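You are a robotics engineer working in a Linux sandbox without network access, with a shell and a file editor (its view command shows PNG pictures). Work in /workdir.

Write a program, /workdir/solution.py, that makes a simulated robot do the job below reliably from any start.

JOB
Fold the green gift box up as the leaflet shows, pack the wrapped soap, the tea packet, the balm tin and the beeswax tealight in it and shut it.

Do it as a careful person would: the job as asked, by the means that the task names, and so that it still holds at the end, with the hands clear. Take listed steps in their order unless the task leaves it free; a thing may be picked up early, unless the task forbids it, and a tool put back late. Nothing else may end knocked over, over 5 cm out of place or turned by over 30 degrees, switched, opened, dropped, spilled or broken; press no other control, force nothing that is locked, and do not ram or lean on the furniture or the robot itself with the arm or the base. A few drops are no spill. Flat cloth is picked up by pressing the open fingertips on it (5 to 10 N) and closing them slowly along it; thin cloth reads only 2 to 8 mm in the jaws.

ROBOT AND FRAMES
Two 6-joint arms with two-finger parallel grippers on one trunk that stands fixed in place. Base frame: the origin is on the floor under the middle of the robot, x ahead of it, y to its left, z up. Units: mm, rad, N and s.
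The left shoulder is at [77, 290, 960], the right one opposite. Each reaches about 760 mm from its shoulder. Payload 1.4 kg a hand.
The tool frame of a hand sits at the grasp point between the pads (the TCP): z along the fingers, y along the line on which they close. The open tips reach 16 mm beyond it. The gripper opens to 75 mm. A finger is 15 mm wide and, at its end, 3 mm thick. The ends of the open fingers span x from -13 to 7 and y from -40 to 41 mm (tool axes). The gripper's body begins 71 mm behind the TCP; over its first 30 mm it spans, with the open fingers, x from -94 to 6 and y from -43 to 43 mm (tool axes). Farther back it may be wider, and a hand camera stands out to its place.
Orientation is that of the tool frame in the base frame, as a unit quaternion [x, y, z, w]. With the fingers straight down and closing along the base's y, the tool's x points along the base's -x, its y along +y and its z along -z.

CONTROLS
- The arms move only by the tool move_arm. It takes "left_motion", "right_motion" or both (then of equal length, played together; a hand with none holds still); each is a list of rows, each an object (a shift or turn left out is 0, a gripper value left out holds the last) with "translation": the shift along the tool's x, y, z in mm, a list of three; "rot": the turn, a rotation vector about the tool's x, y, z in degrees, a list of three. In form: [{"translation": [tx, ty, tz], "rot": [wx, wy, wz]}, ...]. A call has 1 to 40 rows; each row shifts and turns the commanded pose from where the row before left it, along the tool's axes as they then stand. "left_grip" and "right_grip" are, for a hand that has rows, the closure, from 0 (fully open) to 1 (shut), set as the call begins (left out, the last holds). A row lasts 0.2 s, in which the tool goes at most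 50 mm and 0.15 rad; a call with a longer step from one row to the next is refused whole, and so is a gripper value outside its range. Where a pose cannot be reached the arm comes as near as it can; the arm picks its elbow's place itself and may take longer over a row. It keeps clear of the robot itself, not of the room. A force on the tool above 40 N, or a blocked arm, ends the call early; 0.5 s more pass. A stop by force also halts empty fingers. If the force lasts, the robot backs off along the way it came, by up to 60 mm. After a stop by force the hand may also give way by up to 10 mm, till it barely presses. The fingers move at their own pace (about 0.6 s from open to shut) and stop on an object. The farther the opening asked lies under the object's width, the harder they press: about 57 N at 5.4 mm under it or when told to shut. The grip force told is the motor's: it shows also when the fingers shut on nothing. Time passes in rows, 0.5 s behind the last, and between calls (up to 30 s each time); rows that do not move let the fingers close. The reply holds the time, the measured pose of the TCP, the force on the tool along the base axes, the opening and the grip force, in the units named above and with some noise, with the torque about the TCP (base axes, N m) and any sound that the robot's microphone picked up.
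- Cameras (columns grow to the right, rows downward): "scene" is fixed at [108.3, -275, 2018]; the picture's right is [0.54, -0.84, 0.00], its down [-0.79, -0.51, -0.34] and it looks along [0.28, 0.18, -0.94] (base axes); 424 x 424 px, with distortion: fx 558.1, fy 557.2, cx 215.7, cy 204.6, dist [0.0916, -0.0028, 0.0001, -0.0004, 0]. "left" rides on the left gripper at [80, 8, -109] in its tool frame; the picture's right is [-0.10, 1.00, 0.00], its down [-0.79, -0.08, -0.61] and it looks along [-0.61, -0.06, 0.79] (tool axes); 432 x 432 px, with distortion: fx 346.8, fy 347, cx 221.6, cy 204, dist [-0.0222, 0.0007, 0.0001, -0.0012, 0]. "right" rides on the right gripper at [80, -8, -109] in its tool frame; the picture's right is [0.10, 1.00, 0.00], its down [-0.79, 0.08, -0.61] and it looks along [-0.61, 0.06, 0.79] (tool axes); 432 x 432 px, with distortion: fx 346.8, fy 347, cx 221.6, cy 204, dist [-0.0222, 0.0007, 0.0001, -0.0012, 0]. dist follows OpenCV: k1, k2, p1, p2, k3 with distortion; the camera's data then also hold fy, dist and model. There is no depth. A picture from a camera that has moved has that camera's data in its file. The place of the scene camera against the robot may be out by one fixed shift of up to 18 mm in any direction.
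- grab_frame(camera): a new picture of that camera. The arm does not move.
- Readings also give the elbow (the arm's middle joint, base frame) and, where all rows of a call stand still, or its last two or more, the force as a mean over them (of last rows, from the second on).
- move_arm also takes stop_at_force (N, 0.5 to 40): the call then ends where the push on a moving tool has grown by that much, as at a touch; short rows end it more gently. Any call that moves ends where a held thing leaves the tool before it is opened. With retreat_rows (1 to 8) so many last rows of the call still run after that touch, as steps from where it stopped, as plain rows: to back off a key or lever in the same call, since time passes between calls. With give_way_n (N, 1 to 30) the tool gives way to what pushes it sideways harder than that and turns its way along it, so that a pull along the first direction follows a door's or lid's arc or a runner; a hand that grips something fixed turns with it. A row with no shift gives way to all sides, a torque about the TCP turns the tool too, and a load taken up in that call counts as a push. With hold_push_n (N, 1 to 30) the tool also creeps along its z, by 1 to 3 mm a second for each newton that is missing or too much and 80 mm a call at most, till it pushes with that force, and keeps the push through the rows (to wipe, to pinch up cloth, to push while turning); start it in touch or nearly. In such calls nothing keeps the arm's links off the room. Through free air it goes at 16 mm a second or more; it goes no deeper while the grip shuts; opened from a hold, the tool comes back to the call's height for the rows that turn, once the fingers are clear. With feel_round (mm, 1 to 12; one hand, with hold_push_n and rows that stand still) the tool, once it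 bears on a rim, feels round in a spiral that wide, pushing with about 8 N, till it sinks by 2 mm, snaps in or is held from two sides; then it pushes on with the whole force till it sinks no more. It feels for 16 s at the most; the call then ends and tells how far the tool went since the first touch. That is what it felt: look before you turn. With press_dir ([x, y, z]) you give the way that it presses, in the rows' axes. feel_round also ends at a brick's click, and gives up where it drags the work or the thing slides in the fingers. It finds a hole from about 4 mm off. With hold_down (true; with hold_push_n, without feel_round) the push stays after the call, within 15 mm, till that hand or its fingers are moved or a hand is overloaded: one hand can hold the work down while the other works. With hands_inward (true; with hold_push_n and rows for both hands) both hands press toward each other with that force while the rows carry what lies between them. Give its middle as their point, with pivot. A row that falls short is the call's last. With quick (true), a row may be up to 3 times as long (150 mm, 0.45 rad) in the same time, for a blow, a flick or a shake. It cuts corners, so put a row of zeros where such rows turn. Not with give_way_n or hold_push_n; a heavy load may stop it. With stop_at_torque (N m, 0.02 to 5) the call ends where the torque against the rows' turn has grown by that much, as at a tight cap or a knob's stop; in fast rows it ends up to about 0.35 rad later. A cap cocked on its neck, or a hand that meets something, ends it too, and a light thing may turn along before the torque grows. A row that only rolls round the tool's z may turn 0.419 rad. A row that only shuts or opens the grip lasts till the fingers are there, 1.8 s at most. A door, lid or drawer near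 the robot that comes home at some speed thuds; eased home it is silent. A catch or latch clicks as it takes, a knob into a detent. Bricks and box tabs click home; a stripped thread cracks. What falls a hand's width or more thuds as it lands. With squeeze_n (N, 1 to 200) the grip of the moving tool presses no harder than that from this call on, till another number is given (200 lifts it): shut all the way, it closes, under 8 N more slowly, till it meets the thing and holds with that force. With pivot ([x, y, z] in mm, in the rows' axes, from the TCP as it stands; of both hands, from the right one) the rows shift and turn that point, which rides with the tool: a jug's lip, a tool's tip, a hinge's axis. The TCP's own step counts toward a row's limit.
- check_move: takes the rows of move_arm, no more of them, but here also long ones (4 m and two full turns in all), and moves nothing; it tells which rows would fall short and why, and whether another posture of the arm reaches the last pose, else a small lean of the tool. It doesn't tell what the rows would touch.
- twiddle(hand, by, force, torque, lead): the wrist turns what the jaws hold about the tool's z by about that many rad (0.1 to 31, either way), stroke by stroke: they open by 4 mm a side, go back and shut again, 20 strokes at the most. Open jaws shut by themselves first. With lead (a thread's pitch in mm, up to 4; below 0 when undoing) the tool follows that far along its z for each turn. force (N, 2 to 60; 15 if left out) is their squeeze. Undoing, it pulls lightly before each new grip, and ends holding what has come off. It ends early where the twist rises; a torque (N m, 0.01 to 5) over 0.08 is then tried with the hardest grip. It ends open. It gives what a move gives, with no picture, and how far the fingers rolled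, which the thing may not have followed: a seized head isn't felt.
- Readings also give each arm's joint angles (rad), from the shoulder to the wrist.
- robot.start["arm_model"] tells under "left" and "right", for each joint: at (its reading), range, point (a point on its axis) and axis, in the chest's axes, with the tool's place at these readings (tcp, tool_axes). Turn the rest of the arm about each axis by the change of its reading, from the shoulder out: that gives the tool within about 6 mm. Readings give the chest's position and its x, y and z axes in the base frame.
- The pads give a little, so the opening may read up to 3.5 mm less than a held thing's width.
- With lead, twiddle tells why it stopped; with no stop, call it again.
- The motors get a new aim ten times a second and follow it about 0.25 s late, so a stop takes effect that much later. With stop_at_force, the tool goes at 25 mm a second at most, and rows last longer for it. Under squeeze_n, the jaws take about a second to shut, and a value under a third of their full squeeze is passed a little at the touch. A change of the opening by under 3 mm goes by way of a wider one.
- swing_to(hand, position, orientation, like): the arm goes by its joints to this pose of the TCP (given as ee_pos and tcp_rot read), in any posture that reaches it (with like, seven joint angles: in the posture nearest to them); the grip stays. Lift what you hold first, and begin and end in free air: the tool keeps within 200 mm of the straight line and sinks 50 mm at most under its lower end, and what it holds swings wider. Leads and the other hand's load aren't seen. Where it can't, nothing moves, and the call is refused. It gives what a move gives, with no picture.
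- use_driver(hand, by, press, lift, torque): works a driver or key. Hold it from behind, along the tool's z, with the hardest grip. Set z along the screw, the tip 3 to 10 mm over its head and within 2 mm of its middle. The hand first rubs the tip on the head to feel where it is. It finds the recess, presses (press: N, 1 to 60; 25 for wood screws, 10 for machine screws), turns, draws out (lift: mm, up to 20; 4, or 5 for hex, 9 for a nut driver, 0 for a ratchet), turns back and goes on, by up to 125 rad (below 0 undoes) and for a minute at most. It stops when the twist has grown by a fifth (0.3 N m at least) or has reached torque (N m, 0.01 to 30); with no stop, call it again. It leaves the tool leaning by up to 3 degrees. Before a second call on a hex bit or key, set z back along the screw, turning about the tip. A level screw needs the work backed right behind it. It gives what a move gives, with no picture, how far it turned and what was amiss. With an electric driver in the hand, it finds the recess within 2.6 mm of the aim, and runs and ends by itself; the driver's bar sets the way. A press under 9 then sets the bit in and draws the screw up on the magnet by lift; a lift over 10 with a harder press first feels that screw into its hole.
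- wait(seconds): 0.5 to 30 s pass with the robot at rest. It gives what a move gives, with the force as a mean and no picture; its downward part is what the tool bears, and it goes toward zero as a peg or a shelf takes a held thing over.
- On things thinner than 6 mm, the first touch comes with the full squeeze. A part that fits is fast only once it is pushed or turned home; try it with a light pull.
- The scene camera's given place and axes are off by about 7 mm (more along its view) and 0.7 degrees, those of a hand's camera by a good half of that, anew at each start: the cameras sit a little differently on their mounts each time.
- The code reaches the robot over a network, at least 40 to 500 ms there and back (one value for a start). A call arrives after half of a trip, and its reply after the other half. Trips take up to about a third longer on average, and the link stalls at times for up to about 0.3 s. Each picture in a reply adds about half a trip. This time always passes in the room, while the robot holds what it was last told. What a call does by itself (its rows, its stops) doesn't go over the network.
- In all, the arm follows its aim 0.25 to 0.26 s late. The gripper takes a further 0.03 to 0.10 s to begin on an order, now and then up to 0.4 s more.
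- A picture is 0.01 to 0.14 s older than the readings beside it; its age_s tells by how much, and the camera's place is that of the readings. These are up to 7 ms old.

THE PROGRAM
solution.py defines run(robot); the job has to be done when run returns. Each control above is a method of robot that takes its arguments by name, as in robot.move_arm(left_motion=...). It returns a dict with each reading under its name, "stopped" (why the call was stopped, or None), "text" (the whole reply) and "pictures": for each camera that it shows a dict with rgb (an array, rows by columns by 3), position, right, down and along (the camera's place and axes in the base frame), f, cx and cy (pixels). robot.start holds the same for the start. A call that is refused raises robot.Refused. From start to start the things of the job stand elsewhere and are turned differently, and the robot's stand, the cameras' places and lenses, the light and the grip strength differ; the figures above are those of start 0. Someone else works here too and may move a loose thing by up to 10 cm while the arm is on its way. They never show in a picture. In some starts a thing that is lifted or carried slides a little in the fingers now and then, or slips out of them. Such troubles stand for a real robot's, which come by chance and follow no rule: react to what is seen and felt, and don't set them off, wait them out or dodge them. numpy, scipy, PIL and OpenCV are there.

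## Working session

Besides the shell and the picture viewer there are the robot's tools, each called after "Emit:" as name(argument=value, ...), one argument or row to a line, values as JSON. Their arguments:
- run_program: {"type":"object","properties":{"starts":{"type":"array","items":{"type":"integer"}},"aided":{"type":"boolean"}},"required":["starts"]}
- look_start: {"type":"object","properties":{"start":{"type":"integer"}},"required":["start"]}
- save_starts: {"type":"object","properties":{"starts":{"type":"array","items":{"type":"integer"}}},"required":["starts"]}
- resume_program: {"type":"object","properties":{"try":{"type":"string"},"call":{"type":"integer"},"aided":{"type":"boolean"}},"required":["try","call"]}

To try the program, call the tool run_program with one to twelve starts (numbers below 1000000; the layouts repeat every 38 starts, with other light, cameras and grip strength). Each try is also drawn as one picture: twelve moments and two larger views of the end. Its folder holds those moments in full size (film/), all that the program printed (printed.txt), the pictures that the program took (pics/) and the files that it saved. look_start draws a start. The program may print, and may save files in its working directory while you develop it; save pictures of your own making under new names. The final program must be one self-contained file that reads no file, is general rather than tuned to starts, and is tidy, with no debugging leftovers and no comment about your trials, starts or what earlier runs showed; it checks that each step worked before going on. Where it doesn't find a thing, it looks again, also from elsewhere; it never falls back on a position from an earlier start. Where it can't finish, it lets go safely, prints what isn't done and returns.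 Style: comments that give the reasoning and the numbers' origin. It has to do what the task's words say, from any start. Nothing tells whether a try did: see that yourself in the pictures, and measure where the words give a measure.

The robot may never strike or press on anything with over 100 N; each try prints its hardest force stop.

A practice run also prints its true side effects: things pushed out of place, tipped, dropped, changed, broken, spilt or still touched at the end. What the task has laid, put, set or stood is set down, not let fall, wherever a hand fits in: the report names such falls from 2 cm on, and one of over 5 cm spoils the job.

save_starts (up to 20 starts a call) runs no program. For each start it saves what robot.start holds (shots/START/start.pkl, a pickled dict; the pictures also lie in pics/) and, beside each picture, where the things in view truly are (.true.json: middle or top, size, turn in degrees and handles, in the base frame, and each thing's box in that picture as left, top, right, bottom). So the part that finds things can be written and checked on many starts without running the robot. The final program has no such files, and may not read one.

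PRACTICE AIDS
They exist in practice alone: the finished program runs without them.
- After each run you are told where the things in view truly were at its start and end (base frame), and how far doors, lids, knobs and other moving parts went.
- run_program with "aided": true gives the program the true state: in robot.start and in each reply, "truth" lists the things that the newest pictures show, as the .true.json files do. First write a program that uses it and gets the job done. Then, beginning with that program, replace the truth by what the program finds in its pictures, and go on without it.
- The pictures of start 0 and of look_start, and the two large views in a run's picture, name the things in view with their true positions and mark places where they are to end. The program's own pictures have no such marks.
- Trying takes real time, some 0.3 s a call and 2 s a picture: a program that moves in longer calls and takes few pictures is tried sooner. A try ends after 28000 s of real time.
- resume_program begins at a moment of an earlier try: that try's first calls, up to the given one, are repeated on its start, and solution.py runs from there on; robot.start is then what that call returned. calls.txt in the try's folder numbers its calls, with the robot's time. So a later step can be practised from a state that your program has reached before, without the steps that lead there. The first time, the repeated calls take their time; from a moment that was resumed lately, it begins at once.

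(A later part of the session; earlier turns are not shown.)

```bash
cd /workdir; cat src/c_box.py src/f_rig.py
```

```text
# ---------------------------------------------------------------- the box

CARD = 3.0  # thickness of the board


def mirrored(outline):
    return [(-x, y) for x, y in outline[::-1]]


def both_halves(half):
    return half + mirrored(half)


# The flat blank, measured in calibrated pictures: x across, y from the middle
# of the base toward the lid. Each panel has its parent, a point of its crease,
# the way out from that crease, and its outline.
PANELS = {
    'base': (None, None, None, both_halves([(86.4, -69), (86.4, 69)])),
    'front': ('base', (0, -69), (0, -1), both_halves([(88.4, -119), (88.4, -69)])),
    'top': ('front', (0, -119), (0, -1), both_halves([(84.4, -124.8), (84.4, -119)])),
    'inner': ('top', (0, -124.8), (0, -1), both_halves([(81.4, -173.3), (84.4, -124.8)])),
    'back': ('base', (0, 69), (0, 1), both_halves([(87.2, 69), (87.2, 118)])),
    'lid': ('back', (0, 118), (0, 1), both_halves([(83.5, 118), (83.5, 246)])),
    'flap': ('lid', (0, 246), (0, 1), both_halves([(78.3, 246), (66.3, 287.6)])),
}
HALF_PANELS = {
    'side': ('base', (86.4, 0), (1, 0), [(86.4, -66.3), (136.3, -66.3), (136.3, 66.3), (86.4, 66.3)]),
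    'front ear': ('side', (86.4, -66.3), (0, -1),
                  [(90.8, -126.3), (124.6, -126.3), (134.4, -106), (134.4, -66.3), (90.8, -66.3)]),
    'back ear': ('side', (86.4, 66.3), (0, 1),
                 [(90.6, 66.3), (134.5, 66.3), (134.5, 101.8), (124.6, 122), (90.6, 122)]),
    'wing': ('lid', (82, 195), (1, 0),
             [(82, 123.9), (92, 126.6), (102, 133.7), (110, 144), (118, 157.3), (124, 169.8), (124, 223.8), (82, 240.7)]),
    'tab': ('inner', (48, -173.3), (0, -1), [(32, -176), (64, -176), (65.5, -173.3), (30.5, -173.3)]),
}
for _name, (_parent, _point, _out, _outline) in HALF_PANELS.items():
    for _mark, _sign in (('+', 1), ('-', -1)):
        PANELS[_name + _mark] = (_parent + _mark * (_parent in HALF_PANELS), (_point[0] * _sign, _point[1]),
                                 (_out[0] * _sign, _out[1]), _outline if _sign > 0 else mirrored(_outline))
NAMES = list(PANELS)
CREASES = [name for name in NAMES[1:] if not name.startswith('tab')]
SLOT = (29.5, 66.5, -65, -60.4)  # |x| and y of the two slots in the base


def family(name):
    """A panel and all that hang on it."""
    return [name] + [kin for child in NAMES if PANELS[child][0] == name for kin in family(child)]


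class Plate:
    """A panel as a convex solid, with points along its rim and over its face."""

    def __init__(self, outline):
        corners = np.c_[outline, np.zeros(len(outline))]
        sides = np.roll(corners, -1, 0) - corners
        outward = unit(np.cross(sides, EZ))
        self.corners = corners
        self.normals = np.vstack([EZ, -EZ, outward])
        self.offsets = np.r_[CARD, 0, (outward * corners).sum(1)]
        counts = (np.linalg.norm(sides, axis=1) // 5).astype(int)
        self.rim = np.vstack([c + s * (np.arange(n)[:, None] + 0.5) / max(n, 1) for c, s, n in zip(corners, sides, counts)])
        self.rim_way = np.repeat(unit(sides), counts, 0)
        low, high = corners.min(0), corners.max(0)
        grid = np.array(list(product(np.arange(low[0], high[0], 16), np.arange(low[1], high[1], 16), [0])))
        grid = grid[(grid @ outward.T < self.offsets[2:] - 4).all(1)]
        self.cloud = np.vstack([corners, self.rim[::2], grid]) + EZ * CARD / 2

    def hit(self, origin, rays):
        """Where rays (in the blank's frame) first meet the plate, and whether on a face."""
        speed = self.normals @ rays.T
        with np.errstate(divide='ignore', invalid='ignore'):
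            depth = (self.offsets - self.normals @ origin)[:, None].astype(np.float32) / speed
        entries = np.where(speed < 0, depth, 0)
        enter, leave = entries.max(0), np.where(speed > 0, depth, np.inf).min(0)
        return np.where((enter < leave) & (enter > 0), enter, np.inf), entries[:2].max(0) >= enter


PLATES = {name: Plate(panel[3]) for name, panel in PANELS.items()}


class Box:
    """Place and heading of the base on the table, and each crease's angle from flat."""

    def __init__(self, place, yaw, angles=None):
        self.p, self.yaw, self.axes = np.array([*place, TABLE][:3], float), yaw, spin(yaw)
        self.angles = {name: float((angles or {}).get(name, 0)) for name in NAMES}
        self.frames = {'base': (self.axes, self.p)}

    def bent(self, angles):
        return Box(self.p, self.yaw, {**self.angles, **angles})

    def bend(self, name):
        """A crease's angle; the two creases at the wall's top count as one."""
        return self.angles[name] + self.angles['inner'] * (name == 'top')

    def at(self, *local):
        return self.p + self.axes @ local

    def local(self, points):
        return (points - self.p) @ self.axes

    def frame(self, name):
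        """Axes and origin that take the flat blank's coordinates to the room, for one panel."""
        if name not in self.frames:
            parent, point, out, _ = PANELS[name]
            axes, origin = self.frame(parent)
            point = np.array([*point, CARD / 2])
            fold = turn(cross([*out, 0], EZ) * self.angles[name] * DEG)
            self.frames[name] = axes @ fold, origin + axes @ (point - fold @ point)
        return self.frames[name]

    def on(self, name, points):
        axes, origin = self.frame(name)
        return np.asarray(points, float) @ axes.T + origin

    def crease(self, name):
        """A point of the crease, the way out from it with the panel unfolded, and the axis of the fold."""
        parent, point, out, _ = PANELS[name]
        axes = self.frame(parent)[0]
        return self.on(parent, [*point, CARD / 2]), axes @ [*out, 0], axes @ cross([*out, 0], EZ)

    def cloud(self, without=()):
        return np.vstack([self.on(name, PLATES[name].cloud) for name in NAMES if name not in without])

    def cast(self, origin, rays, names=NAMES):
        """For each ray: depth of the nearest panel, its index (-1 for none), and whether it shows green."""
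        depth = np.full(len(rays), np.inf)
        index, green = np.full(len(rays), -1), np.zeros(len(rays), bool)
        for name in names:
            axes, shift = self.frame(name)
            start, ways = (origin - shift) @ axes, rays @ axes
            near, face = PLATES[name].hit(start, ways)
            first = np.nonzero(near < depth)[0]
            depth[first], index[first], green[first] = near[first], NAMES.index(name), face[first]
            if name == 'base':
                x, y, _ = (start + ways[first] * near[first, None]).T
                green[first] &= ~((np.abs(x) > SLOT[0]) & (np.abs(x) < SLOT[1]) & (y > SLOT[2]) & (y < SLOT[3]))
        return depth, index, green

    def corners(self, names=NAMES):
        return np.vstack([self.on(name, PLATES[name].corners) for name in names])

    def rims(self, names):
        """Points on the rims of both faces of some panels, the rims' directions, and the panels' indices."""
        parts = [(self.on(name, plate.rim + EZ * z), plate.rim_way @ self.frame(name)[0].T, [k] * len(plate.rim))
                 for k, (name, plate) in enumerate(PLATES.items()) if name in names for z in (0, CARD)]
        return [np.concatenate(part) for part in zip(*parts)]


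# ---------------------------------------------------------------- moving

JAWS = 75.0  # the gripper's widest opening
ROOM_FRAME = Box(ZERO, 0)


def pointing_down(lean, toward=0, roll=0):
    """Tool axes with the fingers down, and then swung out by lean toward a heading."""
    return spin(toward) @ turn(EY * (180 - lean) * DEG) @ spin(roll)


HOME = {hand: Pose([290, 330 * SIDE[hand], 960], pointing_down(5), ZERO) for hand in HANDS}


def gift_gaps(balls, gift):
    return (gift.distance(balls[..., :3]) - balls[..., 3] - 3).min(-1)


class Rig:
    """The robot, and what is known of the things before it."""

    def __init__(self, robot):
        self.robot, self.reply = robot, robot.start
        self.arms = {hand: Arm(hand, robot.start) for hand in HANDS}
        self.cameras = {hand: Camera(self.arms[hand], robot.start['pictures'][hand]) for hand in HANDS}
        self.room, self.box, self.gifts = Room(), None, {}
        self.tried = Counter()  # how often each step, and each way of doing one, has been tried
        self.expected = {}  # the angles that the step at hand should leave

    def read(self, reply):
        self.reply = reply
        for arm in self.arms.values():
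            arm.read(reply)

    def run(self, targets, openings=None, **options):
        """Play joint targets on one arm or both; the shorter list waits at its end."""
        count, first, cuts = max(map(len, targets.values())), 0, 0
        while first < count:
            orders = {hand + '_grip': 1 - width / JAWS for hand, width in (openings or {}).items() if not first}
            for hand, path in targets.items():
                path = path + path[-1:] * (count - len(path))
                orders[hand + '_motion'] = self.arms[hand].rows(path[first:first + 40])
            try:
                self.read(self.robot.move_arm(**orders, **options))
            except self.robot.Refused as refusal:
                self.recover_commands(targets)
                raise Trouble(refusal) from None
            if self.reply['stopped']:
                for arm in self.arms.values():
                    arm.forget_command()
                raise Stopped(self.reply['stopped'].split(';')[0])
            # With the arms within some 70 mm of each other, the robot now and then ends a call
            # at a row that it passes when asked again. A real obstacle stops it every time.
            cut = re.search(r'out of reach.*?row (\d+)', self.reply['text'])
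            first += int(cut[1]) - 1 if cut else 40
            if cut:
                self.recover_commands(targets)
                cuts += 1
                if cuts > 4:
                    raise CutShort('the robot cut a move short')

    def recover_commands(self, hands):
        """Rows that were cut short leave the command unknown; a swing to where the hand is sets it anew."""
        for hand in hands:
            self.arms[hand].forget_command(self.arms[hand].trim)
            try:
                self.read(self.robot.swing_to(hand=hand, position=self.reply[hand + '_ee_pos'],
                                              orientation=self.reply[hand + '_tcp_rot'],
                                              like=self.reply[hand + '_joint angles']))
            except self.robot.Refused:
                pass

    def snap(self, hand):
        picture = self.robot.grab_frame(camera=hand)['pictures'][hand]
        view = View(self.cameras[hand], picture, self.arms[OTHER[hand]].balls_now())
        view.mask(self.gifts.values())
        return view

    def clearance(self, balls, gifts, cloud=None):
        """Room to spare (mm) between an arm and all but the other arm, for one set of balls or an array of sets.

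        The stand fills x < 160, |y| < 420, z < 860, and the shoulders are posts on it; these and
        the mapped things are given 12 mm. Table and box count only when the box's cloud is given.
        """
        centres, radii = balls[..., :3], balls[..., 3]
        beyond = np.stack([centres[..., 0] - 160, np.abs(centres[..., 1]) - 420, centres[..., 2] - 860], -1)
        posts = np.linalg.norm([centres[..., 0] - 65, np.abs(centres[..., 1]) - 300, np.maximum(centres[..., 2] - 1000, 0)], axis=0) - 60
        gaps = np.min([np.linalg.norm(np.maximum(beyond, 0), axis=-1), posts, self.room.distance(centres)], 0) - 12
        if cloud is not None:
            gaps = np.min([gaps, centres[..., 2] - TABLE - 3, cloud.query(centres, distance_upper_bound=90)[0] - 2], 0)
        return np.min([(gaps - radii).min(-1)] + [gift_gaps(balls, gift) for gift in gifts], 0)

    def route(self, hand, goal, opening, other=None):
        """Targets that take a hand to a pose through free air, and its balls along them.

        If the other arm's balls are given, the way leads round those too.
        """
        arm = self.arms[hand]
        cloud = self.box and cKDTree(self.box.cloud())
        start, end, home = arm.aim, arm.target(goal)[:6], arm.target(HOME[hand])[:6]

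        def raised(q, lift, drawn_in=0):
            p, tool = arm.true(q)[:2]
            for back in drawn_in + np.array([0, 30, 60, 100, -50]):
                above, slack = arm.solve(p + EZ * lift + unit((arm.origin - p) * [1, 1, 0]) * back, tool)[:2]
                if slack > 0.08:
                    return above
            return q

        def balls_at(q):
            p, tool, points, _ = arm.true(q)
            return np.vstack([arm.balls(p, tool, points, opening), np.c_[p + arm.load @ tool.T, [2] * len(arm.load)]])

        detours = [(30,), (70,), (140,), (220,), (50, 100), (110, 180)]
        best = (-np.inf,)
        for stops in ([], *([raised(start, *detour), raised(end, *detour)] for detour in detours),
                      [raised(start, 90), home, raised(end, 90)], [home]):
            corners = [start, *stops, end]
            path = [target for a, b in zip(corners, corners[1:]) for target in arm.joint_line(a, b)]
            joints = [start] + [target[:6] for target in path]
            balls = np.array([balls_at(start)] + [balls_at(q) for a, b in zip(joints, joints[1:]) for q in blend(a, b, 2)])
            gaps = self.clearance(balls, self.gifts.values(), cloud)
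            if other is not None:
                gaps = np.minimum(gaps, [ball_gap(own, other) - 17 for own in balls])
            wanted = min(gaps[0], gaps[-1], 18) - 2
            if gaps.min() > best[0] + 2:
                best = gaps.min(), path, balls[::2]
            if gaps.min() >= wanted:
                break
        if best[0] < min(gaps[0], gaps[-1] * (other is None), 0) - 6:
            raise Trouble('no free way for the %s hand' % hand)
        return best[1:]

    def travel(self, goals, openings=None, detour=True):
        """Take one hand or both to poses: at once if they keep clear of each other, else in turn."""
        openings = openings or {}
        widths = {hand: max(arm.opening, openings.get(hand, 0)) for hand, arm in self.arms.items()}
        now = {hand: arm.balls_now() for hand, arm in self.arms.items()}
        paths, balls = {}, {hand: [now[hand]] for hand in HANDS}

        def go(first):
            for hand in goals:
                self.arms[hand].trim[:] = 0
            self.run({hand: [np.r_[self.arms[hand].aim, np.zeros(6)]] * waits(hand, first) + path
                      for hand, path in paths.items()}, openings)

        def waits(hand, first):
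            return len(paths[first]) if first and hand != first else 0

        for hand, goal in goals.items():
            paths[hand], balls[hand] = self.route(hand, goal, widths[hand])
        wanted = max(15, min(35, *(ball_gap(balls['left'][k], balls['right'][k]) - 3 for k in (0, -1))))
        for first in (None, *goals):
            moments = range(sum(map(len, paths.values())) + 1)
            if all(ball_gap(*(balls[hand][np.clip(k - waits(hand, first), 0, len(balls[hand]) - 1)] for hand in HANDS))
                   >= wanted for k in moments):
                return go(first)
        for first in goals:
            try:
                paths[first], there = self.route(first, goals[first], widths[first], now[OTHER[first]])
                for second in goals.keys() - {first}:
                    paths[second] = self.route(second, goals[second], widths[second], there[-1])[0]
            except Trouble:
                continue
            return go(first)
        dbg('  travel by way of home', detour)  #DBG
        if not detour:
            raise Trouble("the hands are in each other's way")
        self.travel(HOME, detour=False)
        self.travel(goals, openings, detour=False)

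    def let_go(self):
        """Ease the fingers open, and draw low hands back the way they point."""
        low = {hand: arm.pose() for hand, arm in self.arms.items() if arm.where(TIP)[2] < TABLE + 130}
        for distance in (0, 70):
            targets = {}
            for hand, pose in low.items():
                arm = self.arms[hand]
                arm.trim[:] = 0
                back = unit(EZ - pose.axes[:, 2]) * distance
                targets[hand] = [arm.target(pose.moved(back * f)) for f in blend(0, 1, 6)]
            widths = {hand: min(self.arms[hand].opening + 14, JAWS) for hand in low if self.arms[hand].opening > 1}
            try:
                if targets:
                    self.run(targets, None if distance else widths, squeeze_n=200)
            except Trouble:
                pass  # a stop has taken the strain off as well


class Hand:
    """An arm that is given poses, and tells places, in the frame of the thing it works on."""

    def __init__(self, rig, name, frame=ROOM_FRAME):
        self.rig, self.name, self.arm, self.frame = rig, name, rig.arms[name], frame

    def target(self, pose):
        return self.arm.target(pose.within(self.frame))

    def where(self, point):
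        return (self.arm.where(point) - self.frame.p) @ self.frame.axes

    def play(self, poses, opening=None, **options):
        play_together({self: poses}, None if opening is None else {self.name: opening}, **options)

    def glide(self, goal, step=12):
        """Go to a pose in a straight line."""
        poses = self.arm.aimed_pose().line_to(goal.within(self.frame), step)
        self.rig.run({self.name: [self.arm.target(pose) for pose in poses]})

    def settle(self, goal, tolerance=1.5, tries=3):
        settle_together({self: goal}, tolerance, tries)

    def untrim(self):
        self.arm.trim[:] = 0


def play_together(poses, openings=None, **options):
    targets = {hand.name: [hand.target(pose) for pose in path] for hand, path in poses.items()}
    next(iter(poses)).rig.run(targets, openings, **options)


def settle_together(goals, tolerance, tries):
    """Friction leaves the joints short of their aim; nudge them until the fingertips are within tolerance (mm)."""
    for _ in range(tries):
        moves = {}
        for hand, goal in goals.items():
            twisted = np.linalg.norm(turn_between(hand.arm.pose().axes, hand.frame.axes @ goal.axes)) > 0.015
            if twisted or np.linalg.norm(hand.where(TIP) - goal.p - goal.axes @ TIP) > tolerance:
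                hand.arm.correct(hand.target(goal))
                moves[hand] = [goal] * 2
        if not moves:
            return
        play_together(moves)
```

```bash
cd /workdir; cat src/h_plan.py src/l_job.py
```

```text
# ---------------------------------------------------------------- choosing how to do a step

AMPLE = 15.0  # mm of clearance beyond which more is no better
# A plan's score is the worth of its tightest clearance, less its costs. Above GOOD
# only the safety margins are touched; under WORST the hands would meet something.
GOOD, WORST = -9.0, -22.0
Plan = namedtuple('Plan', 'score hand way other_way balls')
NO_PLAN = Plan(-40.0, None, None, None, None)


def worth(margin):
    """What a clearance counts for; eating into the safety margins counts three times."""
    return np.minimum(margin, AMPLE) + 2 * np.minimum(margin, 0)


class Part:
    """One hand's part in a step: the ways to do it, each with a cost and key poses in the box's frame.

    The hand is to keep clear of the cloud, and to be able to press down with `need` (N).
    """

    def __init__(self, ways, costs, keys, opening, cloud, need=None, shortlist=40):
        self.ways, self.costs, self.opening, self.shortlist = ways, np.array(costs), opening, shortlist
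        self.p, self.axes = (np.array([[getattr(pose, field) for pose in row] for row in keys]) for field in ('p', 'axes'))
        self.need = None if need is None else np.broadcast_to(need, len(ways))
        balls = np.vstack([hand_balls('left', opening)[~ENDS], hand_balls('right', opening)[8]])
        centres = balls[:, :3] @ np.swapaxes(self.axes, -1, -2) + self.p[..., None, :]
        gaps = np.minimum(centres[..., 2] - 3, cKDTree(cloud).query(centres, distance_upper_bound=52)[0] - 2)
        self.margins = (gaps - balls[:, 3]).min((1, 2))

    def reach(self, rig, hand, boxes, ways):
        """Poses, joints, margins and costs of some ways with the box at these places, as far as the arm alone tells."""
        p = np.concatenate([box.p + self.p[ways] @ box.axes.T for box in boxes], 1)
        axes = np.concatenate([box.axes @ self.axes[ways] for box in boxes], 1)
        _, slack, points, joint_axes = rig.arms[hand].solve(p, axes)
        margins, costs = np.minimum(self.margins[ways], (slack.min(1) - 0.08) * 120), self.costs[ways]
        if self.need is not None:
            tips = p + axes @ TIP
            margins = np.minimum(margins, rig.room.inside(tips).min(1) - 5)
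            costs = costs + 40 * np.maximum(0, 1 - strongest_press(tips, points, joint_axes).min(1) / self.need[ways])
        return p, axes, points, margins, costs

    def rate(self, rig, hand, boxes, gifts):
        """The most promising ways, with their margins, costs and balls."""
        ways = np.nonzero(self.margins > -8)[0]
        p, axes, points, margins, costs = self.reach(rig, hand, boxes, ways)
        best = np.argsort(costs - worth(margins))
        best = best[margins[best] > -8][:self.shortlist]
        balls = rig.arms[hand].balls(p[best], axes[best], points[best], self.opening)
        margins = np.minimum(margins[best], rig.clearance(balls, gifts).min(1))
        return [self.ways[k] for k in ways[best]], margins, costs[best], balls


def low_corner(axes):
    """x of that corner of a fingertip which meets a level surface first."""
    return -5 * np.clip(axes[2, 0] / 0.1, -1, 1)


# How a holding hand may lean, toward which heading, and rolled by how much.
STANCES = list(product((10, 18, 25, 32, 40, 48), range(0, 360, 30), (0, 45, -45, 90, -90)))
STANCE_AXES = [pointing_down(*stance) for stance in STANCES]


def holding(spots, cloud, shortlist=300):
    """The part of a hand that presses the card down, on one of some spots given as (need, x, y, z)."""
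    ways = [(spot[1:], k) for spot in spots for k in range(len(STANCES))]
    needs = np.repeat([spot[0] for spot in spots], len(STANCES))
    costs = 0.05 * np.array([STANCES[k][0] for _, k in ways]) + 40 * np.maximum(0, 1 - Hold.FORCE / needs)
    keys = [[Pose((x, y, z + lift), STANCE_AXES[k]) for lift in (0, 50)] for (x, y, z), k in ways]
    return Part(ways, costs, keys, 0, cloud, np.minimum(needs, Hold.FORCE), shortlist)


class Hold(Hand):
    """A hand that presses the card on the table with its shut fingertips."""

    FORCE = 20.0

    def __init__(self, rig, name, way):
        super().__init__(rig, name, rig.box)
        self.spot, self.axes, self.force = np.array(way[0], float), STANCE_AXES[way[1]], self.FORCE
        self.corner = np.array([low_corner(self.axes), 0, 16])

    def pose(self, height, share=0):
        return Pose(self.spot + EZ * height, self.axes, self.corner, -EZ * self.force * share)

    def landing(self):
        return [self.pose(height) for height in (38, 26, 16, 10, 6, 3, 0, -2)]

    def press(self):
        poses = self.landing()
        while True:
            try:
                return self.play(poses + [self.pose(0, share) for share in blend(0, 1, 5)])
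            except Stopped:  # the arm counts as blocked a little sooner in some postures
                poses, self.force = [], 0.8 * self.force
                if self.force < 10:
                    raise

    def release(self):
        self.play([self.pose(0, share) for share in (0.6, 0.3, 0)] + [self.pose(height) for height in (10, 30, 50, 70)])


class Step:
    """Something done to the box by a working hand, mostly with the other one's help.

    A step is laid out in the box's own frame, so it can be tried for size wherever the box may stand.
    """

    help = None  # the other hand's part
    meetings = {0: slice(None), 1: 0}  # for key poses of the helper, those of the worker that must clear them
    footing = ()  # places that must have the table under them

    def __init__(self, box, name):
        self.box, self.name, self.label = Box(ZERO, 0, box.angles), name, (type(self).__name__, name)

    def mismatch(self, way, other_ways):
        """Cost of combining a way with each of the helper's."""
        return 0

    def stands(self, rig, box):
        return all(rig.room.inside(box.at(*point)) > 0 for point in self.footing)

    def plan(self, rig, boxes, gifts, floor=NO_PLAN.score):
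        """The best pair of ways above a floor, with the box at these places. Ways tried before count less."""
        best = NO_PLAN._replace(score=floor)
        for hand in HANDS * self.stands(rig, boxes[0]):
            ways, margins, costs, balls = self.work.rate(rig, hand, boxes, gifts)
            costs = costs + [5 * rig.tried[self.label, hand, way] for way in ways]
            helper = None
            for k in np.argsort(costs - worth(margins)):
                if worth(margins[k]) - costs[k] <= best.score:
                    break
                if not self.help:
                    best = Plan(worth(margins[k]) - costs[k], hand, ways[k], None, balls[k])
                    break
                helper = helper or self.help.rate(rig, OTHER[hand], boxes, gifts)
                other_ways, other_margins, other_costs, other_balls = helper
                if not other_ways:
                    break
                cost = costs[k] + other_costs + self.mismatch(ways[k], other_ways)
                margin = np.minimum(other_margins, margins[k])
                order = np.argsort(cost - worth(margin))
                for some in np.split(order, range(20, len(order), 20)):
                    if worth(margin[some[0]]) - cost[some[0]] <= best.score:
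                        break
                    # The robot may stop arms that come within 30 mm of each other.
                    gaps = [self.gaps(other_balls[some, theirs], balls[k, own]) - 30 for theirs, own in self.meetings.items()]
                    scores = worth(np.minimum(margin[some], np.min(gaps, 0))) - cost[some]
                    if scores.max() > best.score:
                        j = some[scores.argmax()]
                        best = Plan(scores.max(), hand, ways[k], other_ways[j], np.vstack([balls[k], other_balls[j]]))
        return best if best.hand else NO_PLAN

    @staticmethod
    def gaps(sets, balls):
        """Gap between some balls and each of several sets. Neighbours overlap, so every other ball will do."""
        sets, balls = sets[..., ::2, :], balls[..., ::2, :].reshape(-1, 4)
        nearest = (cdist(sets[..., :3].reshape(-1, 3), balls[:, :3]) - balls[:, 3]).min(1)
        return (nearest.reshape(len(sets), -1) - sets[..., 3]).min(1)

    def take_up(self, rig, plan, hover, opening):
        """Bring the hands over their places, look once more, and have the helper hold the card down."""
        other = OTHER[plan.hand]
        waiting = Hold(rig, other, plan.other_way).pose(50).within(rig.box) if self.help else HOME[other]
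        rig.travel({plan.hand: hover.within(rig.box), other: waiting}, {plan.hand: opening, other: 0})
        confirm_box(rig, plan.hand)
        hold = self.help and Hold(rig, other, plan.other_way)
        if hold:
            hold.press()
        return Hand(rig, plan.hand, rig.box), hold

# ---------------------------------------------------------------- the job

MOST_TRIES = 6


def next_fold(box, tried):
    """The leaflet's next step that the box still needs before it is packed, or None."""
    def tries(name):
        return tried['Overfold', name] + tried['FoldEar', name] + tried['Lever', name] * (name == 'flap')

    def short(name, wanted, enough):
        return box.bend(name) < (wanted if tries(name) < 2 else enough)

    def farther(name, angle):
        return angle + 4 * min(tries(name), 2)

    def stand(name, angle):
        """A flat panel is first levered open, so that a fingertip can get under it."""
        if box.bend(name) < 9 and tried['Lever', name] < 3 + tries(name):
            return Lever(box, name)
        return Overfold(box, name, farther(name, angle))

    if not is_locked(box):
        # There is room to lever the inner wall's edge off the table only while the sides lie flat.
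        if box.bend('top') < 9 and max(box.angles['side+'], box.angles['side-']) < 30 and tried['Lever', 'top'] < 3:
            return Lever(box, 'top')
        for mark in '+-':
            # A side cannot go past the upright once its ears are in.
            if max(box.angles['front ear' + mark], box.angles['back ear' + mark]) < 35 and short('side' + mark, 84, 74):
                return stand('side' + mark, 154)
        for ear in ('front ear+', 'front ear-'):
            if short(ear, 75, 60):
                return FoldEar(box, ear, farther(ear, 150))
    for ear in ('back ear+', 'back ear-'):
        if box.angles['back'] < 25 and short(ear, 85, 76):
            return FoldEar(box, ear, farther(ear, 165))
    if not is_locked(box):
        if box.angles['front'] < 25 and short('top', 70, 55):
            return Overfold(box, 'top', farther('top', 155))
        return Overfold(box, 'front', farther('front', 90)) if box.angles['front'] < 35 else RollIn(box)
    if box.angles['back'] < 25:
        for wing in ('wing+', 'wing-'):
            if short(wing, 84, 78):
                return stand(wing, 158)
        if short('flap', 45, 25):
            return Lever(box, 'flap')
    return StandBack(box) if box.angles['back'] < 33 else None


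def steps_from(step):
    """A step and those that should follow it."""
    steps, box, tried = [step], step.box, Counter()
    while not isinstance(steps[-1], Shut) and len(steps) < 24:
        box = box.bent(steps[-1].result)
        tried[steps[-1].label] = 2
        steps.append(next_fold(box, tried) or Shut(box))
    return steps


def make_room(rig, step):
    """Plan a step; if it does not fit, move the gifts that are in its way, or the box."""
    for shifts in range(3):
        plan = step.plan(rig, [rig.box], loose_gifts(rig))
        dbg('plan', *step.label, '%.0f' % plan.score, plan[1:4])  #DBG
        if plan.score > GOOD:
            break
        free = step.plan(rig, [rig.box], [])
        if free.score <= GOOD and shifts < 2:
            place, score = best_place(rig, steps_from(step), max(free.score + 3, WORST))
            if score > free.score:
                shift_box(rig, place)
                free = step.plan(rig, [rig.box], [])
        for gift in loose_gifts(rig):
            if free.hand and gift_gaps(free.balls, gift).min() < 3:
                park(rig, gift.name, free.balls[free.balls[..., 2] - free.balls[..., 3] < TABLE + 40][:, :3])
    else:
        plan = step.plan(rig, [rig.box], loose_gifts(rig))
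    if plan.score < WORST:
        raise Trouble('there is no room for the hands at the ' + step.name)
    return plan


def work(rig, step):
    """Do a step, and see what came of it."""
    if rig.tried[step.label] >= MOST_TRIES:
        raise GiveUp('the %s does not stay folded' % step.name)
    plan = make_room(rig, step)
    rig.tried.update([step.label, (step.label, plan.hand, plan.way)])
    rig.expected = step.result
    step.perform(rig, plan)
    check_box(rig, step.result)


def pack(rig, name):
    carry = plan_packing(rig, rig.gifts[name])
    dbg('pack', name, '%.0f' % carry.score)  #DBG
    rig.tried[name] += 1
    if rig.tried[name] > MOST_TRIES:
        raise GiveUp('the %s does not get into the box' % name)
    if carry.score > GOOD or carry.score > WORST and rig.tried[name] > 2:
        carry_gift(rig, carry)
    else:
        park(rig, name, np.zeros((0, 3)), to_pack=True)


def is_shut(box):
    return box.angles['back'] > 84 and box.angles['back'] + box.angles['lid'] > 175 and box.angles['flap'] > 75


def advance(rig):
    """Do the next thing that the job needs. False when there is none."""
    dbg_save(rig)  #DBG
    if is_shut(rig.box):
        return False
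    fold = next_fold(rig.box, rig.tried)
    waiting = [name for name in BERTHS if not is_packed(rig, rig.gifts[name])]
    if fold:
        work(rig, fold)
    elif waiting:
        pack(rig, waiting[0])
    else:
        work(rig, Shut(rig.box))
    return True


def recover(rig):
    """Get the hands clear, and find out how things now stand."""
    rig.let_go()
    check_box(rig, rig.expected)
    for name in GIFT_SHAPES:
        if name not in rig.gifts:
            seek_gift(rig, name)


def do_job(rig):
    mishaps, shaken = 0, False
    while True:
        try:
            if shaken:
                recover(rig)
            shaken, rig.expected = False, {}
            if not advance(rig):
                return
        except Trouble as trouble:
            print('Trouble:', trouble)
            mishaps, shaken = mishaps + 1, True
            if mishaps > 12:
                raise GiveUp(trouble) from None


def run(robot):
    rig = Rig(robot)
    try:
        get_bearings(rig)
        do_job(rig)
        print('The box is folded, packed and shut.')
    except (Trouble, GiveUp) as reason:
        print('Not done:', reason)
        rig.let_go()
    try:
        rig.travel(HOME)
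    except Trouble as trouble:
        print('The hands stay where they are:', trouble)
```

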